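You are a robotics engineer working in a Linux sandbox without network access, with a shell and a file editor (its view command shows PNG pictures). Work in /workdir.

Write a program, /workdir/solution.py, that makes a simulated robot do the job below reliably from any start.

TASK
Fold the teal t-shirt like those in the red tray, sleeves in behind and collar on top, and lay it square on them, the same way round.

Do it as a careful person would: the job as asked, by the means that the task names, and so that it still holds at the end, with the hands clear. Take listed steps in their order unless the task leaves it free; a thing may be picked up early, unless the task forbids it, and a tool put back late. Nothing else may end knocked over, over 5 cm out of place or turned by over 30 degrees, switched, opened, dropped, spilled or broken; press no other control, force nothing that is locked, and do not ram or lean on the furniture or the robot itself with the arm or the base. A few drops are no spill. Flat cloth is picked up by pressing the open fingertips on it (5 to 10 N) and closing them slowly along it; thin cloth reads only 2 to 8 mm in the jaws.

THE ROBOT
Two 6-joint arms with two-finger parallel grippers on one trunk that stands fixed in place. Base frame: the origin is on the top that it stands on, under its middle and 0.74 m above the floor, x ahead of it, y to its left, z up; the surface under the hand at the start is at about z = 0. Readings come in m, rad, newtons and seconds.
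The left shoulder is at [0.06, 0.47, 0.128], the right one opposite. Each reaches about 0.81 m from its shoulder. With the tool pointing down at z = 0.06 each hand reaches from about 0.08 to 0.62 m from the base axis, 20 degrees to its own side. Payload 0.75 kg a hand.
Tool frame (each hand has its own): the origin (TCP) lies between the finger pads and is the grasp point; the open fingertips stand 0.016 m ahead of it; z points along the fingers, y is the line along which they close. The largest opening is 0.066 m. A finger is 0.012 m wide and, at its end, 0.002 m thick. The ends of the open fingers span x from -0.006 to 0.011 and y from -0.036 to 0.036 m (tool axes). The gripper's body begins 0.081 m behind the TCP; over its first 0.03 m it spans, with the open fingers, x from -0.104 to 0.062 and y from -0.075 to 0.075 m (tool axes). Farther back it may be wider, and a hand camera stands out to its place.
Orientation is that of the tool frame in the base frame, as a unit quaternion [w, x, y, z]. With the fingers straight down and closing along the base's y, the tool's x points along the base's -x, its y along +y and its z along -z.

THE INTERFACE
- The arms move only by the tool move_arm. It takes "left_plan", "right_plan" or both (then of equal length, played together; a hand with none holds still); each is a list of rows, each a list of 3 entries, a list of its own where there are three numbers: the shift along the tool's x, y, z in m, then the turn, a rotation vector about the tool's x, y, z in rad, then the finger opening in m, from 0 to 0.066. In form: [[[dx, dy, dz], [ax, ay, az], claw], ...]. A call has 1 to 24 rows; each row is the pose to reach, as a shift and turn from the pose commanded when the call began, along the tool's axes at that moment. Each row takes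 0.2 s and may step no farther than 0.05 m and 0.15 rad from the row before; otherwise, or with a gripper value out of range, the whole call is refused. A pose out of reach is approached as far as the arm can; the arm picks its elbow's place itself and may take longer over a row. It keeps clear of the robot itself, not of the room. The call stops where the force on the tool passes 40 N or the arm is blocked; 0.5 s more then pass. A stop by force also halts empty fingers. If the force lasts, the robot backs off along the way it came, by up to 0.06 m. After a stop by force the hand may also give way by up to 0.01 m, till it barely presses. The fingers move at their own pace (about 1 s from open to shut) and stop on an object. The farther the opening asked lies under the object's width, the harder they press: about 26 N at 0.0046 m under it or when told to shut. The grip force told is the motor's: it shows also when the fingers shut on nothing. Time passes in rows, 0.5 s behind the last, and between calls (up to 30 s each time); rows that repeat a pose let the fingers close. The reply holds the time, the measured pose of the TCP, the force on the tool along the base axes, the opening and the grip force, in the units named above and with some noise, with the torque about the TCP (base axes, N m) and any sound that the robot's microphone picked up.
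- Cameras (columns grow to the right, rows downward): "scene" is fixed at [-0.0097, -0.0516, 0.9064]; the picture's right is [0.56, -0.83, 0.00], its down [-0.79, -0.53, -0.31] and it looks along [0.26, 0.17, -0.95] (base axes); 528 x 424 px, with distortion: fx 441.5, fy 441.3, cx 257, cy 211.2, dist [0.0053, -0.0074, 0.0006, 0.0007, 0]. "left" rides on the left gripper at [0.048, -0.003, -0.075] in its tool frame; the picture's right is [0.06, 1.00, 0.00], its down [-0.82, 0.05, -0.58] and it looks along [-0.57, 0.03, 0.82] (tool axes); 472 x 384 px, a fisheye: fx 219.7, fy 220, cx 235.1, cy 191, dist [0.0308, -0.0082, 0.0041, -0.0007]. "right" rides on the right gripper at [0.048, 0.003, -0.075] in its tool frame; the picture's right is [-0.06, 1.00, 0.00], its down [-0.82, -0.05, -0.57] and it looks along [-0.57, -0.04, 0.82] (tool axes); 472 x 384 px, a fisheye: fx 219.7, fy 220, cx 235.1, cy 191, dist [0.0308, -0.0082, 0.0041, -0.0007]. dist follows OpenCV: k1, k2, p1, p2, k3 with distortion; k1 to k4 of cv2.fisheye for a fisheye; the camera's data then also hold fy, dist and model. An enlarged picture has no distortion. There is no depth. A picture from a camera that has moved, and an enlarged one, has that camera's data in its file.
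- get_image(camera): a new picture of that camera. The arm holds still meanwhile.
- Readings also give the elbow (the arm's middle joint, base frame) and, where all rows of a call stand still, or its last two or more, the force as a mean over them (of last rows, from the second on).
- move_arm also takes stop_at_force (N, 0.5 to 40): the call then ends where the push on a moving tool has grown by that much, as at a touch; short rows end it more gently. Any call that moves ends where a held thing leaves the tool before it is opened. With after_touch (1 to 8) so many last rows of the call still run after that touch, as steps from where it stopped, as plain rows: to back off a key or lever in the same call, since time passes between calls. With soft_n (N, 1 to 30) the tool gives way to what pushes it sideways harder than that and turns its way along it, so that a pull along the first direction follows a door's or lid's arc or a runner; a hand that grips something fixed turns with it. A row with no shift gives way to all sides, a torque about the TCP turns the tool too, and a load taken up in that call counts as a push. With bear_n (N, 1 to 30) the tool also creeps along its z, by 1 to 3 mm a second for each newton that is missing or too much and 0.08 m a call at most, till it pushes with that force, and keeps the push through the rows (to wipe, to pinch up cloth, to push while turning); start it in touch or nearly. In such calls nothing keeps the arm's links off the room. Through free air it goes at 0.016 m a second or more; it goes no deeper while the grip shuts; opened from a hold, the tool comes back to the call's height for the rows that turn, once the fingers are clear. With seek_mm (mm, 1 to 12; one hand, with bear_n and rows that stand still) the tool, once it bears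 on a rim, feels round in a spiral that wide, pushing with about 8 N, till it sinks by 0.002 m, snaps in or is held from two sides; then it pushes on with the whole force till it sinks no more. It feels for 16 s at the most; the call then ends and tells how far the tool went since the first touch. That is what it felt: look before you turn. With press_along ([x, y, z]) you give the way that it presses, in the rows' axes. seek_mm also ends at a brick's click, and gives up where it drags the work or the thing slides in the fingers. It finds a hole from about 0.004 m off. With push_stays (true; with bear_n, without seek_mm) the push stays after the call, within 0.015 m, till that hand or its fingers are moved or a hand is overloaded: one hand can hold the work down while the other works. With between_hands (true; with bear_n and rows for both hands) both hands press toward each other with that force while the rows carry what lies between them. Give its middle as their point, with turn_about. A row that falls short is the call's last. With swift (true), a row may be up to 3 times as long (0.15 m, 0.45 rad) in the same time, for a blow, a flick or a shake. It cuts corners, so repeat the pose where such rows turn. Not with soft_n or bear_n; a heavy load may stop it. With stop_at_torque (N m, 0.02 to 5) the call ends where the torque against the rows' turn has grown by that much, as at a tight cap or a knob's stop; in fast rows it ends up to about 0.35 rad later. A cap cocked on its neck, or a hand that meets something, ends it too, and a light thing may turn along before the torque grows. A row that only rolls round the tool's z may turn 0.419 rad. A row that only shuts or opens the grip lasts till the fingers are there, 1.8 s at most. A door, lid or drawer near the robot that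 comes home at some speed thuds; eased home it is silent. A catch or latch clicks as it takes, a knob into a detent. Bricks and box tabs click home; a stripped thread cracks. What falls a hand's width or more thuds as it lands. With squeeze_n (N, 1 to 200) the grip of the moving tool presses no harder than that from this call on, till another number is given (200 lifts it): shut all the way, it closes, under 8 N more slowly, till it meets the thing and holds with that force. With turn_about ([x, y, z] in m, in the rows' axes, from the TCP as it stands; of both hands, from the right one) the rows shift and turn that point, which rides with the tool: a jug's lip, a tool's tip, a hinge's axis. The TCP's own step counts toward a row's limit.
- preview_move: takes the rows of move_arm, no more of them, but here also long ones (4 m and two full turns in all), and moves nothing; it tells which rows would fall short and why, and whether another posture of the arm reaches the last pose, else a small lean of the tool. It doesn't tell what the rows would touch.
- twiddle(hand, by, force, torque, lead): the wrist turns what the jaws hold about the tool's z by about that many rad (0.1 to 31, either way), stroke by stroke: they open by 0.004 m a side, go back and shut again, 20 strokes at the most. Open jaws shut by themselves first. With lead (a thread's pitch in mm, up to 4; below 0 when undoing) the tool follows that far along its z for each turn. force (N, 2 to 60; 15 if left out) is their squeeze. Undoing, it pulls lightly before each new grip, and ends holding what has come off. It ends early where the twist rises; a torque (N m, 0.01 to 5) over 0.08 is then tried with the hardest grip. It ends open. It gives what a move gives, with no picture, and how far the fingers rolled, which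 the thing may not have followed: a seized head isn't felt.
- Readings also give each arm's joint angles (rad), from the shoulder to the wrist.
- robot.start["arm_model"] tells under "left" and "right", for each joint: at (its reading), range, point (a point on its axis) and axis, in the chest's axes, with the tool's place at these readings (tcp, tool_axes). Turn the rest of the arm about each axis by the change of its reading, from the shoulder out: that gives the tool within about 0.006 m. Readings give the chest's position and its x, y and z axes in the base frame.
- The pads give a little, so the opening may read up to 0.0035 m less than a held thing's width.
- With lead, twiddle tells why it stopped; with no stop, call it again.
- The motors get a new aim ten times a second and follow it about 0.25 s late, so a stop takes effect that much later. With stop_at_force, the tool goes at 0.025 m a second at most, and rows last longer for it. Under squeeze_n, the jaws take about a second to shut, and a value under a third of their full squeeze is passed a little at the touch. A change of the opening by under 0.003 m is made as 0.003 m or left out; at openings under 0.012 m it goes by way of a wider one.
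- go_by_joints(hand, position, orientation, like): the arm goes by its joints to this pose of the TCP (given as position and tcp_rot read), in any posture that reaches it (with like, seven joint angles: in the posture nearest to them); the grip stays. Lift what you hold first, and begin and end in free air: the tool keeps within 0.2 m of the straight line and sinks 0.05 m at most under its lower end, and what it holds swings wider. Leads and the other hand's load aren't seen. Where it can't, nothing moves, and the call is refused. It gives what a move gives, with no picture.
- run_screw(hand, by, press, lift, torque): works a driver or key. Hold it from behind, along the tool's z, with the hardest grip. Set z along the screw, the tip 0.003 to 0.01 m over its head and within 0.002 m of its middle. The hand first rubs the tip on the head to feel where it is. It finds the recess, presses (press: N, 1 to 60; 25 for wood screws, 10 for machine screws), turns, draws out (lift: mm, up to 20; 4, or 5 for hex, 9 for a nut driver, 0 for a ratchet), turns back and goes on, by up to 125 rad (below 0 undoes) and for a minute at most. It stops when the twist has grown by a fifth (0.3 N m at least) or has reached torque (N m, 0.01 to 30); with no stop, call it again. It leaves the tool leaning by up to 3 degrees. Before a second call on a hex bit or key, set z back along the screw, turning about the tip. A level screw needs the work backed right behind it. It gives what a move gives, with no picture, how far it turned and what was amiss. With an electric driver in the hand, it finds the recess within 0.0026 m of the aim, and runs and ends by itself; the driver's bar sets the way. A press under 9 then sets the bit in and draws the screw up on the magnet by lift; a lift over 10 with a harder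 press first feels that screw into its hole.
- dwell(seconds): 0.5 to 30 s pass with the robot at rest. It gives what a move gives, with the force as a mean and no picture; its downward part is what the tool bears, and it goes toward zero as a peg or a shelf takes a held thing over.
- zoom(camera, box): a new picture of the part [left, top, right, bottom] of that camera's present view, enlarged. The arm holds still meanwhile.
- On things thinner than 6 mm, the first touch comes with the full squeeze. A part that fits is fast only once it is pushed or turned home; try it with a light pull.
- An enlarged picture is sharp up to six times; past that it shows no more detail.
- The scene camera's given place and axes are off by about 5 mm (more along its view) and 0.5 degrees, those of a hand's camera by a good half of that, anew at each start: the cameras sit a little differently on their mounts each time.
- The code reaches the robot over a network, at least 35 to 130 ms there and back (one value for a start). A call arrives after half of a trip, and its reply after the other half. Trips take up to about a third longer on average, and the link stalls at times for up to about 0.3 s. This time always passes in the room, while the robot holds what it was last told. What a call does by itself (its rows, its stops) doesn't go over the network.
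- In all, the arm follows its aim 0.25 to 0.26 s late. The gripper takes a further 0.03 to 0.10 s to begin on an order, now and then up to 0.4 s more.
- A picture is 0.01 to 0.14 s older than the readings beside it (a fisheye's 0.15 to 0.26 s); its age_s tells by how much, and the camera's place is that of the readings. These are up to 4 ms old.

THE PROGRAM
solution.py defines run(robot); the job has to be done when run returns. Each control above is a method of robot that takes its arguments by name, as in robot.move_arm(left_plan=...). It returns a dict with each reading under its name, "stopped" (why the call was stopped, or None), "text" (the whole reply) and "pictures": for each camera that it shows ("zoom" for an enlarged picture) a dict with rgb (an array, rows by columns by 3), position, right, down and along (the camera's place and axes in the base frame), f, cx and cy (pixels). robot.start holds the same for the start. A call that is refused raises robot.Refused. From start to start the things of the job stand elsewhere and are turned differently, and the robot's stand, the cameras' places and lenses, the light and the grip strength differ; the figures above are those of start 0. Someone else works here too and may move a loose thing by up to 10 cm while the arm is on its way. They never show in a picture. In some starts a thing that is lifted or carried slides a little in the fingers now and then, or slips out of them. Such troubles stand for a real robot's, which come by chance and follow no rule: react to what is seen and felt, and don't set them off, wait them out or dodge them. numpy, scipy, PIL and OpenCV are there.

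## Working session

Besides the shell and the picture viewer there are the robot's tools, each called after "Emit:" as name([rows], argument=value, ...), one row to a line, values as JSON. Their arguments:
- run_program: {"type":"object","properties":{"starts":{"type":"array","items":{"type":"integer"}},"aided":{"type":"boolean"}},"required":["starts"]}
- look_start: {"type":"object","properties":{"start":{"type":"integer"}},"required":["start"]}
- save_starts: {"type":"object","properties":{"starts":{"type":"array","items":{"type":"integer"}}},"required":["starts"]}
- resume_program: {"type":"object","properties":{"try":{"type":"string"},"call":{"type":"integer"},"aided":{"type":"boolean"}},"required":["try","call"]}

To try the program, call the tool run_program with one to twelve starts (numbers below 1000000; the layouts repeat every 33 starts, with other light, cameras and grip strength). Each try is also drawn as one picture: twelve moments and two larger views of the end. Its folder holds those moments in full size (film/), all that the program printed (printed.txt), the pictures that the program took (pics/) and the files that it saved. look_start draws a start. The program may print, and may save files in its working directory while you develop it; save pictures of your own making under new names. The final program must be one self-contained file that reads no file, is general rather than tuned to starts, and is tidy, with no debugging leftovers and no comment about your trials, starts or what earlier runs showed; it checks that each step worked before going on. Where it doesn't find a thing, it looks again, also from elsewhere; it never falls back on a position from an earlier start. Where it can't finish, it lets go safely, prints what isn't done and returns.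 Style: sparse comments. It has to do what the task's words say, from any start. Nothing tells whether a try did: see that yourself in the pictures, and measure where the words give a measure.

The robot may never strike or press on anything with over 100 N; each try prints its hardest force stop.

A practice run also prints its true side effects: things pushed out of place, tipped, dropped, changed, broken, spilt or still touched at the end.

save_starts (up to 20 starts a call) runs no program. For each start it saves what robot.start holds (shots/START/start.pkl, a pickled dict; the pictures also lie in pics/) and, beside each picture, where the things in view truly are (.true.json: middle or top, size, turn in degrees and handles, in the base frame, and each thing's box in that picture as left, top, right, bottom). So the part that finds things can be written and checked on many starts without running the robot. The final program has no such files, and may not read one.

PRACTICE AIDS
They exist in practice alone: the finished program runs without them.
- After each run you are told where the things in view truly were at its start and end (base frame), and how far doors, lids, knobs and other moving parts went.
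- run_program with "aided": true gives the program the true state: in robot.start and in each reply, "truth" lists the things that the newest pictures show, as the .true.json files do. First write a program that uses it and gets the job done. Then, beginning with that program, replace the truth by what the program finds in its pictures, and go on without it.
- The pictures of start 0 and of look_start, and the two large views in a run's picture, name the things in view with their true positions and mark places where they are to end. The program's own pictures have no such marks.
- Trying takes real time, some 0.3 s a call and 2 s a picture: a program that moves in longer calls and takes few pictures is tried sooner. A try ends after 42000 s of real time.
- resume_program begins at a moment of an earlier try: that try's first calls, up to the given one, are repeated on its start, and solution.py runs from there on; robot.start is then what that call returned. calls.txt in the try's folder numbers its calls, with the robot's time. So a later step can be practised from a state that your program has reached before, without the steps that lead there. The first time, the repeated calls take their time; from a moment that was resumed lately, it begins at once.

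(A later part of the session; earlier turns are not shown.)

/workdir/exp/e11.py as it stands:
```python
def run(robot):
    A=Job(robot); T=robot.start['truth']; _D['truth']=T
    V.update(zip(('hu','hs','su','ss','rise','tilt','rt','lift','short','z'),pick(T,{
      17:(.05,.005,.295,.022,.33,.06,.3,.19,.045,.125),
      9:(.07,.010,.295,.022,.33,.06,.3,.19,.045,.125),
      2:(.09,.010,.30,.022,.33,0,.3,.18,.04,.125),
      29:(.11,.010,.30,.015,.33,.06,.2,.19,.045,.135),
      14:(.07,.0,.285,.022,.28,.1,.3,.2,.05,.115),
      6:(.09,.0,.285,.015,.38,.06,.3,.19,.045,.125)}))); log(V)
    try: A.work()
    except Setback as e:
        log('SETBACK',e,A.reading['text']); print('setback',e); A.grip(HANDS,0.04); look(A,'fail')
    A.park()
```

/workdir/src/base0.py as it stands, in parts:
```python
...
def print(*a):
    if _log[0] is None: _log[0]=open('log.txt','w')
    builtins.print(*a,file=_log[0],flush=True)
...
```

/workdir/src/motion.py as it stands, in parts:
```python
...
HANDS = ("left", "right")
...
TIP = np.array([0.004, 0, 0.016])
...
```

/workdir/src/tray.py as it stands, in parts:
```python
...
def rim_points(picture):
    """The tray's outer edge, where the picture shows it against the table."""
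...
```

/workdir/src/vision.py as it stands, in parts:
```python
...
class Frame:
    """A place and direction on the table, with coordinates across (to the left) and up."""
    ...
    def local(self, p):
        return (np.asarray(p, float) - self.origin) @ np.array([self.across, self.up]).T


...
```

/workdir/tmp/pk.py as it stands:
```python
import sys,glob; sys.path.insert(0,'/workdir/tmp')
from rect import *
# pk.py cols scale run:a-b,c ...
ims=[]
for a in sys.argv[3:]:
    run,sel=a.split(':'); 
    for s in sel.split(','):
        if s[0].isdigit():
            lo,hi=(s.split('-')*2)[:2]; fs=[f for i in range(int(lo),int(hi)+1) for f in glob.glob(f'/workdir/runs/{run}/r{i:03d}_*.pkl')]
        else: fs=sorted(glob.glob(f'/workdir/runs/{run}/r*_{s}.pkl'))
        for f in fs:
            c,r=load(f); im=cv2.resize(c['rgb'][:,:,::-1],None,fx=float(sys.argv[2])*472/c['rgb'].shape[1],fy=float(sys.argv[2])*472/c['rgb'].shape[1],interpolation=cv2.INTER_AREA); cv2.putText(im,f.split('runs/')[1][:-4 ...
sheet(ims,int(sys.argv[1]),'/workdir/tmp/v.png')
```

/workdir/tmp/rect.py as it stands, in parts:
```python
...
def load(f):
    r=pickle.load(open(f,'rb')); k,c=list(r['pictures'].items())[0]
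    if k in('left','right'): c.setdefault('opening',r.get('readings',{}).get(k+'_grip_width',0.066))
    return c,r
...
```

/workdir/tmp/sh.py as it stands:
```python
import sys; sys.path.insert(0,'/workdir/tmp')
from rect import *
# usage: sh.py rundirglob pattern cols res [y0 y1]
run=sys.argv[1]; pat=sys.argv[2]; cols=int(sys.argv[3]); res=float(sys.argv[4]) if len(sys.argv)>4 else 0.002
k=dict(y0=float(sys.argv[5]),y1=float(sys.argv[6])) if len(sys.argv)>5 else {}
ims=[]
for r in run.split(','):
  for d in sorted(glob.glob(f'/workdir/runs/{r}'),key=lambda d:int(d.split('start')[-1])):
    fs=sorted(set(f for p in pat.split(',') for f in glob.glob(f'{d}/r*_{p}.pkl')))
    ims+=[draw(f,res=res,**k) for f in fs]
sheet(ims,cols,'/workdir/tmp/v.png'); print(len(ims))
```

```bash
cd /workdir && cp -r src old/src017 && rm -f tmp/v.png; python3 tmp/sh.py '017_*' 'Vs2,Vf1,Vf-1,Vfolded,Vfail' 6 0.0022 -0.38 0.18; grep -H -E "edges|drag|^bundle|SETB|pull|moved" runs/017_*/log.txt | cut -c10-200
```

```text
18
start200/log.txt:  pull 1 0.09 0.156 [ 0.003 -0.008]
start200/log.txt:SETBACK the fingers shut on nothing time_s: 89.3
start204/log.txt:  pull 1 0.09 0.15600000000000003 [ 0.003 -0.02 ]
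start204/log.txt:SETBACK the fingers shut on nothing time_s: 81.5
start207/log.txt:  pull 1 0.07 0.15499999999999997 [-0.001  0.003]
start207/log.txt:  pull 1 0.295 0.22499999999999998 [-0.038 -0.017]
start207/log.txt:  moved [ 0.006 -0.002  0.007  0.398]
start207/log.txt:  edges 1 [0.085 0.083 0.092 0.085 0.074]
start207/log.txt:  pull -1 0.07 0.159 [0.001 0.012]
start207/log.txt:  pull -1 0.295 0.21299999999999994 [0.016 0.037]
start207/log.txt:  edges -1 [0.082 0.086 0.092 0.079 0.067]
start207/log.txt:drag 0.13600000000000004 top 0.377 gap 0.1219704579415828 middle 5.175464906135128e-17 [np.float64(0.125), np.float64(0.03499999999999998)]
start207/log.txt:bundle [ 0.258 -0.06 ] 8.84222434699394 0.1892621977158304 0.2256431922316194
start212/log.txt:  pull 1 0.07 0.15 [-0.003 -0.014]
start212/log.txt:  pull 1 0.285 0.19100000000000003 [ 0.    -0.028]
start212/log.txt:SETBACK the cloth slipped time_s: 73.9
start215/log.txt:  pull 1 0.05 0.14400000000000002 [-0.004  0.001]
start215/log.txt:  pull 1 0.295 0.224 [-0.032 -0.023]
start215/log.txt:  moved [ 0.001 -0.004  0.     0.396]
start215/log.txt:  edges 1 [0.084 0.089 0.085 0.078 0.071]
start215/log.txt:  pull -1 0.05 0.15899999999999997 [ 0.009 -0.01 ]
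start215/log.txt:  pull -1 0.295 0.21099999999999994 [-0.015  0.008]
start215/log.txt:  edges -1 [0.107 0.102 0.106 0.095 0.088]
start215/log.txt:drag 0.12900000000000003 top 0.40700000000000003 gap 0.12535979356752558 middle -2.438756313994735e-17 [np.float64(0.076), np.float64(0.11700000000000003)]
start215/log.txt:bundle [ 0.245 -0.1  ] -0.6965066992019308 0.19776219405195825 0.2337139786751119
start227/log.txt:  pull 1 0.11 0.16 [-0.004 -0.003]
start227/log.txt:  pull 1 0.3 0.19 [-0.015 -0.019]
start227/log.txt:  moved [ 0.002 -0.006  0.006  0.394]
start227/log.txt:  edges 1 [0.086 0.081 0.082 0.077 0.069]
start227/log.txt:  pull -1 0.11 0.158 [0.003 0.008]
start227/log.txt:  pull -1 0.3 0.20999999999999994 [0.013 0.043]
start227/log.txt:  edges -1 [0.104 0.102 0.084 0.064 0.058]
start227/log.txt:SETBACK the fingers shut on nothing time_s: 131.2
```

View /workdir/tmp/v.png

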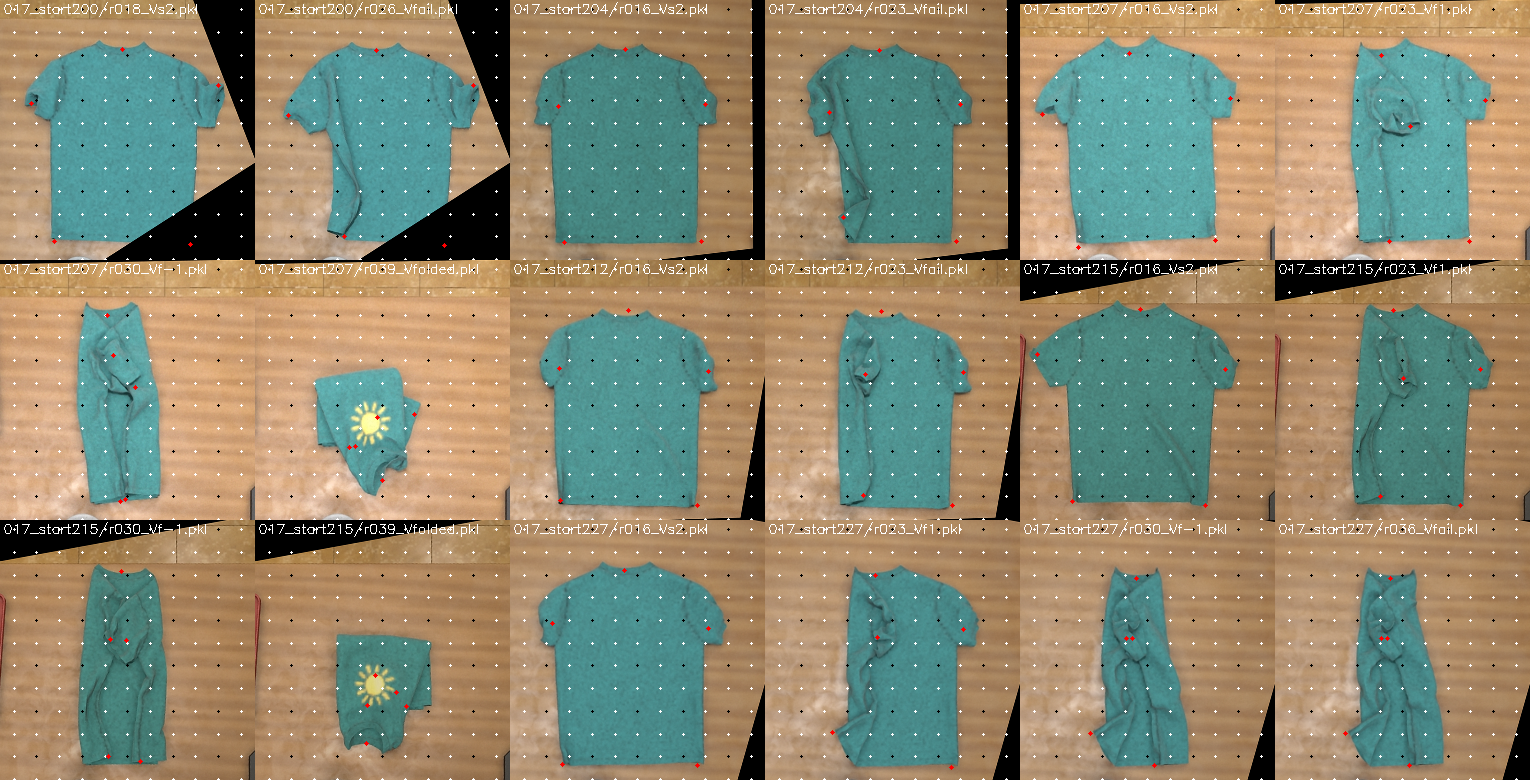

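```bash
cd /workdir && for s in 212 200 204; do echo == $s; awk '/pull 1 0.0/{f=1} /SETBACK/{f=0} f' runs/017_start$s/log.txt | grep -E "^  (mv|aim|pull)" | cut -c1-200; done; rm -f tmp/v.png; python3 tmp/pk.py 4 0.8 017_start212:17-18,20-21 017_start200:21-24 017_start204:18-21; sed -n '/def flatten/,/def fold_side/p' old/src013/job.py | grep -n -A8 "high"; grep -n "high" old/src013/job.py | cut -c1-300
```

```text
== 212
  pull 1 0.07 0.15 [-0.003 -0.014]
  mv45 t=63.5 w=1348 n=5  | l [0.155, -0.05, 0.032] e[3, 2, 0] r1 F[-1, 7, 0] g2.4/16
  mv46 t=64.5 w=1365 n=1  | l [0.155, -0.051, 0.032] e[3, 2, 0] r1 F[-1, 8, -1] g20.3/0
  mv47 t=65.5 w=1377 n=2  | l [0.154, -0.049, 0.055] e[2, 4, -17] r2 F[1, -1, -2] g20.3/0
  mv49 t=67.8 w=1387 n=8  | l [0.376, 0.106, 0.052] e[2, 1, 6] r1 F[1, -1, 2] g32.2/0
  aim left [0.369 0.105] [ 0.004 -0.026] 0.94
  mv51 t=69.3 w=1409 n=4  | l [0.375, 0.083, 0.021] e[1, 1, 10] r1 F[-3, 6, 11] g31.8/0
  mv52 t=71.7 w=1471 n=1  | l [0.374, 0.077, 0.02] e[0, -4, 10] r1 F[-2, 1, 8] g1.8/13
  pull 1 0.285 0.19100000000000003 [ 0.    -0.028]
  mv54 t=73.9 w=1542 n=7  | l [0.368, -0.084, 0.031] e[1, 2, -1] r1 F[-3, 5, 0] g0.0/1
== 200
  pull 1 0.09 0.156 [ 0.003 -0.008]
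  mv50 t=72.4 w=1354 n=5  | l [0.191, -0.057, 0.032] e[2, 2, 0] r0 F[-2, 8, 0] g2.3/17
  mv51 t=73.4 w=1371 n=1  | l [0.191, -0.058, 0.032] e[2, 1, 0] r0 F[-2, 7, -1] g20.2/0
  mv52 t=74.4 w=1380 n=2  | l [0.19, -0.054, 0.055] e[2, 5, -17] r2 F[0, -1, -3] g20.2/0
  mv54 t=76.7 w=1388 n=8  | l [0.403, 0.116, 0.052] e[1, -1, 6] r0 F[1, 0, 1] g32.2/0
  aim left [0.397 0.117] [ 0.032 -0.026] 0.83
  mv56 t=78.2 w=1405 n=4  | l [0.429, 0.095, 0.018] e[-2, 1, 7] r1 F[-7, 6, 11] g31.5/0
  mv57 t=80.5 w=1449 n=1  | l [0.428, 0.087, 0.017] e[-3, -7, 6] r1 F[-5, 1, 3] g0.2/2
  mv58 t=81.3 w=1457 n=1  | l [0.427, 0.095, 0.024] e[-4, 1, -12] r2 F[0, 1, -3] g0.0/0
  mv59 t=82.7 w=1481 n=1  | l [0.428, 0.096, 0.025] e[-2, 2, -11] r1 F[3, -2, -1] g40.0/0
  mv60 t=83.7 w=1508 n=2  | l [0.435, 0.086, 0.02] e[2, -1, 9] r1 F[-3, 3, 8] g39.8/0
  mv61 t=89.3 w=1667 n=1  | l [0.434, 0.082, 0.019] e[1, -4, 8] r1 F[-2, 2, 7] g0.0/3
== 204
  pull 1 0.09 0.15600000000000003 [ 0.003 -0.02 ]
  mv45 t=66.7 w=1438 n=6  | l [0.187, -0.065, 0.032] e[4, 0, 0] r0 F[-2, 8, 0] g2.4/16
  mv46 t=68.2 w=1478 n=1  | l [0.187, -0.064, 0.033] e[3, 0, 1] r0 F[0, 0, 1] g20.4/0
  mv47 t=69.3 w=1508 n=2  | l [0.184, -0.063, 0.055] e[1, 1, -17] r2 F[0, 0, -3] g20.4/0
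  mv49 t=71.8 w=1518 n=8  | l [0.375, 0.115, 0.048] e[1, -1, 2] r0 F[1, 0, 2] g32.4/0
  aim left [0.37  0.116] [ 0.026 -0.028] 0.89
  mv51 t=73.3 w=1541 n=4  | l [0.396, 0.09, 0.019] e[-1, 0, 8] r0 F[-4, 4, 6] g32.2/0
  mv52 t=75.4 w=1596 n=1  | l [0.397, 0.087, 0.017] e[0, -3, 6] r1 F[0, 0, 3] g0.0/25
  mv53 t=76.2 w=1618 n=1  | l [0.396, 0.089, 0.028] e[-1, -2, -9] r1 F[0, 1, -2] g0.0/25
  mv54 t=77.7 w=1646 n=1  | l [0.396, 0.089, 0.028] e[-1, -2, -8] r1 F[-1, 0, -3] g40.0/0
  mv55 t=78.7 w=1669 n=2  | l [0.403, 0.08, 0.02] e[4, -3, 9] r1 F[0, -1, 6] g39.8/0
  mv56 t=81.5 w=1717 n=1  | l [0.402, 0.077, 0.019] e[2, -6, 8] r1 F[-1, 2, 5] g0.0/25
120:        elif V['lay'] == 'high':
```

View /workdir/tmp/v.png

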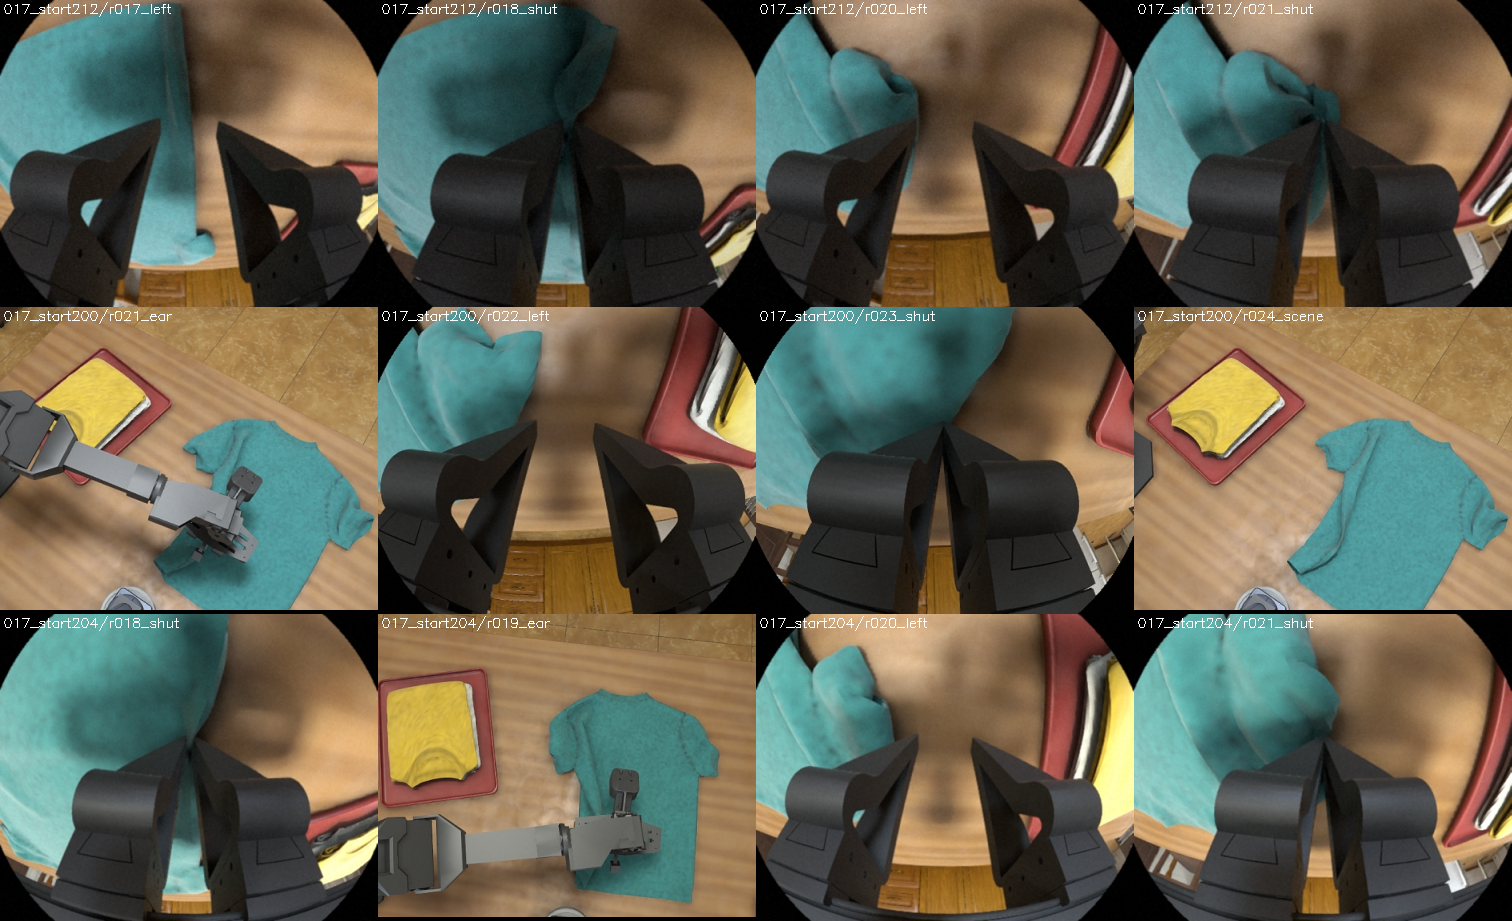

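```bash
cd /workdir && ls runs/017_start215 | grep pkl | sed -n '30,60p' | tr '\n' ' '; rm -f tmp/v.png; python3 tmp/pk.py 4 0.8 017_start215:33-37,mid,laid,Zend 017_start207:35 016_start194:37 016_start179:37 016_start182:51 016_start167:37; awk '/LOOK f-1/{f=1} /LOOK folded/{f=0} f' runs/017_start215/log.txt | grep -E "^  (mv|aim)|LOOK" | cut -c1-230; grep -E "INSPECT|TRAY|offsets" runs/017_start215/log.txt runs/017_start207/log.txt | cut -c1-220
```

```text
r030_Vf-1.pkl r031_left.pkl r032_right.pkl r033_shut.pkl r034_shut.pkl r035_scene.pkl r036_down.pkl r037_down.pkl r038_scene.pkl r039_Vfolded.pkl r040_scene.pkl r041_left.pkl r042_left.pkl r043_scene.pkl r044_left.pkl r045_scene.pkl r046_Vbundle.pkl r047_left.pkl r048_right.pkl r049_shut.pkl r050_shut.pkl r051_air.pkl r052_mid.pkl r053_mid.pkl r054_laid.pkl r055_laid.pkl r056_scene.pkl r057_left.pkl r058_left.pkl r059_end.pkl r060_Zend.pkl LOOK f-1 0.0741 1 {'top_z': 0.034, 'own_corners': [[0.09, -0.127, 0.01], [0.1, -0.058, 0.013], [0.357, -0.097, 0.012], [0.358, -0.061, 0.021]], 'lies_open': 0.51, 'neck': [0.507, -0.086, 0.002]}
  mv79 t=113.8 w=2074 n=14  | l [0.502, -0.02, 0.054] e[3, 1, 4] r0 F[-2, 1, 1] g43.9/0 | r [0.486, -0.161, 0.055] e[1, 0, 5] r0 F[1, 1, 2] g43.7/0
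  aim left [ 0.5   -0.026] [0.004 0.006] 0.96
  aim right [ 0.484 -0.158] [ 0.002 -0.002] 0.95
  mv82 t=115.3 w=2093 n=3  | l [0.502, -0.018, 0.021] e[2, -5, 10] r1 F[2, 0, 6] g44.2/0 | r [0.483, -0.161, 0.018] e[0, 4, 7] r1 F[0, 0, 4] g43.7/0
  mv83 t=121.0 w=2245 n=1  | l [0.498, -0.022, 0.022] e[-2, -9, 11] r1 F[-4, 2, 6] g3.4/16 | r [0.484, -0.161, 0.018] e[0, 4, 7] r1 F[2, 1, 7] g0.0/1
  mv84 t=121.8 w=2265 n=1  | r [0.478, -0.164, 0.021] e[-5, 1, -15] r2 F[0, 1, -4] g0.0/0
  mv85 t=123.3 w=2302 n=1  | r [0.479, -0.165, 0.025] e[-4, 0, -12] r2 F[-1, 0, -2] g51.7/0
  mv86 t=124.3 w=2331 n=2  | r [0.481, -0.154, 0.019] e[1, 3, 7] r1 F[1, 0, 6] g51.7/0
  mv87 t=128.0 w=2417 n=1  | r [0.481, -0.152, 0.018] e[1, 6, 7] r1 F[2, 1, 7] g4.9/14
  mv90 t=130.2 w=2471 n=6  | l [0.504, -0.021, 0.187] e[-1, -3, -16] r2 F[2, -2, -1] g3.4/15 | r [0.506, -0.154, 0.192] e[-2, 0, -14] r2 F[1, 1, -2] g4.4/15
  mv92 t=133.5 w=2529 n=11  | l [0.165, -0.018, 0.049] e[3, -1, 5] r1 F[1, -2, 2] g3.4/15 | r [0.164, -0.145, 0.047] e[3, 3, 4] r1 F[-1, 1, 2] g4.4/16
  mv95 t=139.4 w=2648 n=1  | l [0.165, -0.018, 0.047] e[3, -1, 3] r1 F[0, 0, 2] g30.4/0 | r [0.162, -0.146, 0.046] e[2, 2, 3] r0 F[0, -1, 1] g30.4/0
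  mv96 t=140.4 w=2679 n=2  | l [0.154, -0.003, 0.073] e[2, -2, -6] r1 F[1, -5, -1] g30.4/0 | r [0.152, -0.161, 0.079] e[2, 3, 0] r1 F[1, 4, -2] g30.4/0
  mv97 t=144.0 w=2701 n=13  | l [0.248, 0.478, 0.197] e[-2, -2, -3] r1 F[-2, 0, -2] g30.4/0 | r [0.248, -0.518, 0.197] e[-2, 2, -3] r1 F[-2, 1, -2] g30.4/0
runs/017_start215/log.txt:  TRAY err [1.668 6.526] -0.1 [0.321, 0.3, 0.007] 86.0
runs/017_start215/log.txt:  TRAY err [2.103 5.605] -0.1 [0.321, 0.3, 0.007] 86.0
runs/017_start215/log.txt:  TRAY err [0.663 2.902] -0.3 [0.355, 0.172, 0.007] 95.0
runs/017_start215/log.txt:  offsets {'left': array([-0.002,  0.003]), 'right': array([-0.005,  0.   ])}
runs/017_start215/log.txt:  TRAY err [-2.693  2.606] -0.2 [0.355, 0.172, 0.007] 95.0
runs/017_start215/log.txt:INSPECT [-0.018 -0.001] -1.6 [0.194 0.238] 0.026 (np.float32(0.030534592), (np.float64(-0.007999999999999986), np.float64(0.07))) 17 {'name': 'teal t-shirt', 'centre': [0.368, 0.192, 0.058], 'co
runs/017_start215/log.txt:  TRAY err [-1.712  1.345] -0.2 [0.355, 0.172, 0.007] 95.0
runs/017_start215/log.txt:  TRAY err [ 3.289 -1.608] -0.1 [0.329, 0.302, 0.007] 83.0
runs/017_start215/log.txt:INSPECT [-0.02  -0.055] -4.8 [0.232 0.127] 0.048 (np.float32(0.010830333), (np.float64(0.02200000000000004), np.float64(0.07))) 82 {'name': 'teal t-shirt', 'centre': [0.345, 0.318, 0.058], 'corn
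runs/017_start207/log.txt:  TRAY err [-3.532 -3.579] 0.1 [0.358, 0.31, 0.007] 93.0
runs/017_start207/log.txt:  TRAY err [-3.425 -0.669] 0.0 [0.358, 0.31, 0.007] 93.0
runs/017_start207/log.txt:  TRAY err [ 0.333 -4.259] -0.5 [0.361, 0.218, 0.007] 89.0
runs/017_start207/log.txt:  offsets {'left': array([-0.016,  0.   ]), 'right': array([-0.018,  0.025])}
runs/017_start207/log.txt:  TRAY err [-4.309 -5.088] -0.3 [0.361, 0.218, 0.007] 89.0
runs/017_start207/log.txt:INSPECT [-0.009  0.011] -4.9 [0.179 0.233] 0.037 (np.float32(0.036955643), (np.float64(0.004000000000000024), np.float64(0.09200000000000003))) 16 {'name': 'teal t-shirt', 'centre': [0.36, 0.22,
runs/017_start207/log.txt:  TRAY err [-4.446 -5.085] -0.3 [0.361, 0.218, 0.007] 89.0
runs/017_start207/log.txt:  TRAY err [-5.003 -0.373] -0.3 [0.351, 0.306, 0.007] 91.0
runs/017_start207/log.txt:INSPECT [-0.005  0.006] -1.9 [0.178 0.23 ] 0.03 (np.float32(0.030952306), (np.float64(0.0020000000000000226), np.float64(0.09400000000000003))) 10 {'name': 'teal t-shirt', 'centre': [0.354, 0.30
```

View /workdir/tmp/v.png

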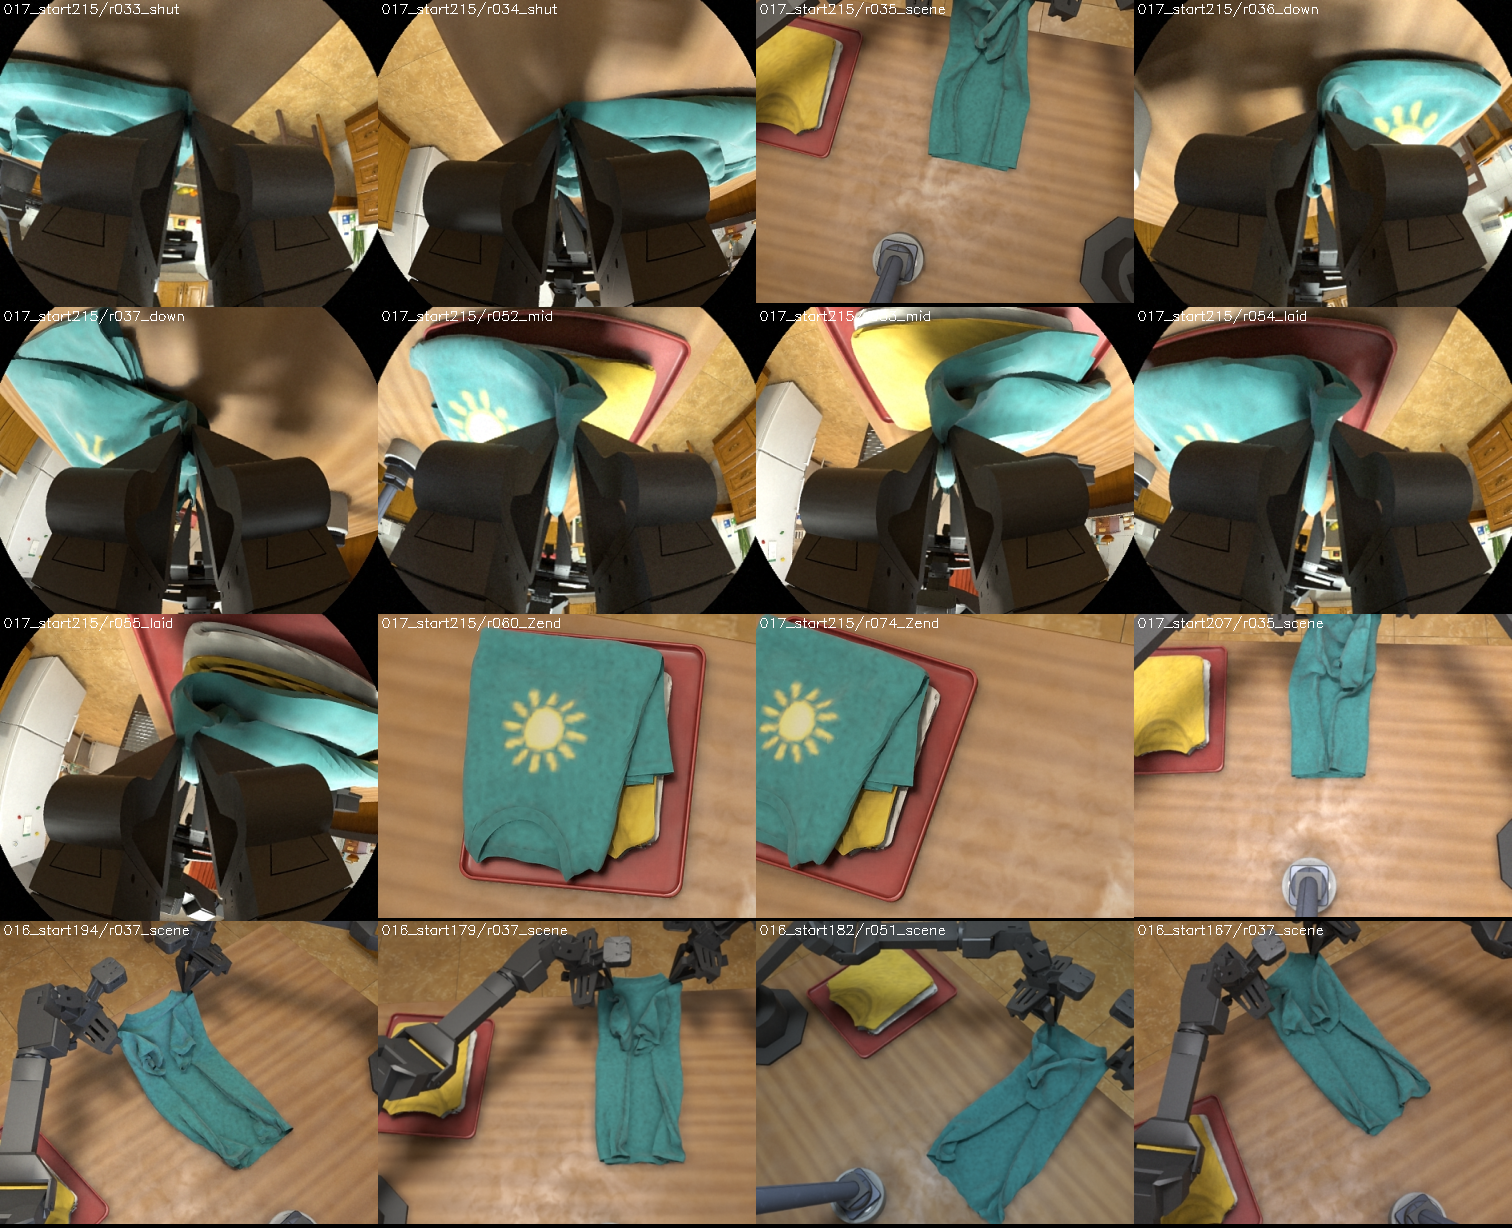

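```bash
cd /workdir && cat tmp/lib.py; cat > tmp/t_side.py <<'E'
exec(open('/workdir/tmp/lib.py').read())
def log(*a): pass
exec(open('/workdir/src/tray.py').read())
import glob,pickle,re
for d in sorted(glob.glob('runs/01[6-9]_*')):
    fs=sorted(glob.glob(d+'/r*_laid.pkl'))
    if not fs: continue
    L=open(d+'/log.txt').read()
    ins=re.findall(r'INSPECT \[\s*(\S+)\s+(\S+?)\s*\] (\S+)',L)[0]
    for f in sorted(glob.glob(d+'/r*_mid.pkl'))[:1]+fs[:1]:
        r=pickle.load(open(f,'rb')); c=dict(r['pictures']['left'],opening=r['readings']['left_grip_width'])
        T=[t for g in sorted(glob.glob(d+'/r*_left.pkl')) if g<f for t in pickle.load(open(g,'rb'))['truth'] if 'tray' in t['name']][-1]
        fr=Frame(T['centre'][:2],np.radians(T['yaw']+90))
        rim=fr.local(rim_points(c)); s=rim[(abs(rim[:,0]+.1225)<.03)&(rim[:,1]>-.11)&(rim[:,1]<0)]; e=rim[(abs(rim[:,1]+.145)<.03)&(abs(rim[:,0]+.05)<.04)]
        R=r['readings']; tips=[fr.local((np.array(R[h+'_position'])+Rotation.from_quat(np.roll(R[h+'_tcp_rot'],-1)).apply(TIP))[:2]) for h in HANDS]
        ds=np.median(s[:,0])+.1225 if len(s) else np.nan
        print(f[5:],'n',len(s),len(e),'side %.3f far %.3f'%(ds,np.median(e[:,1])+.145 if len(e) else np.nan),'tips',np.round(tips,3).ravel(),'pred %.3f mid %.3f'%(tips[0][0]-ds+.068,(tips[0][0]+tips[1][0])/2),'insp',ins)
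E
python3 tmp/t_side.py
```

```text
import sys,glob,pickle,json,time
sys.path.insert(0,'/workdir/tmp')
import rect
from rect import sheet,load
for _f in ('motion','vision'): exec(open(f'/workdir/src/{_f}.py').read())
def show(view,x0=0.03,x1=0.65,y0=-0.45,y1=0.3,res=0.002,name=''):
    im,to=rect.top(view.pictures[0],x0,x1,y0,y1,res,view.height)
    for p in view.pictures[1:]:
        im2,_=rect.top(p,x0,x1,y0,y1,res,view.height); m=im.sum(2)==0; im[m]=im2[m]
    for p in view.outline: cv2.circle(im,to(p),0,(255,255,255),-1)
    for p in view.cut: cv2.circle(im,to(p),1,(0,0,255),-1)
    cv2.putText(im,name,(3,13),0,0.45,(255,255,255),1)
    return im,to
016_start167/r054_laid.pkl n 13 34 side 0.009 far -0.011 tips [-0.058 -0.083  0.066 -0.085] pred 0.001 mid 0.004 insp ('-0.', '0.018', '10.5')
016_start179/r054_laid.pkl n 11 38 side 0.012 far -0.006 tips [-0.055 -0.088  0.072 -0.086] pred 0.001 mid 0.008 insp ('0.014', '-0.015', '1.7')
016_start182/r073_laid.pkl n 5 35 side 0.004 far 0.000 tips [-0.061 -0.092  0.08  -0.097] pred 0.003 mid 0.009 insp ('0.007', '-0.008', '1.7')
016_start194/r054_laid.pkl n 0 35 side nan far -0.001 tips [-0.059 -0.094  0.074 -0.094] pred nan mid 0.007 insp ('0.018', '-0.006', '3.0')
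017_start207/r052_mid.pkl n 8 40 side 0.001 far 0.005 tips [-0.063 -0.018  0.05  -0.02 ] pred 0.004 mid -0.007 insp ('-0.009', '0.011', '-4.9')
017_start207/r054_laid.pkl n 15 33 side 0.004 far 0.005 tips [-0.061 -0.095  0.048 -0.093] pred 0.003 mid -0.006 insp ('-0.009', '0.011', '-4.9')
017_start215/r052_mid.pkl n 45 40 side -0.001 far -0.001 tips [-0.085 -0.017  0.056 -0.018] pred -0.016 mid -0.015 insp ('-0.018', '-0.001', '-1.6')
017_start215/r054_laid.pkl n 16 25 side -0.003 far -0.001 tips [-0.083 -0.094  0.054 -0.095] pred -0.012 mid -0.014 insp ('-0.018', '-0.001', '-1.6')
```

```bash
cd /workdir && wc -l src/*.py exp/common2.py exp/e11.py && cat build.sh
```

```text
  144 src/base0.py
   19 src/dev.py
  148 src/hands.py
  249 src/job.py
  170 src/motion.py
   76 src/tray.py
  233 src/vision.py
   15 exp/common2.py
   13 exp/e11.py
 1067 total
#!/bin/bash
cd /workdir; cat src/motion.py src/dev.py src/vision.py src/tray.py src/hands.py "$@" > solution.py
```

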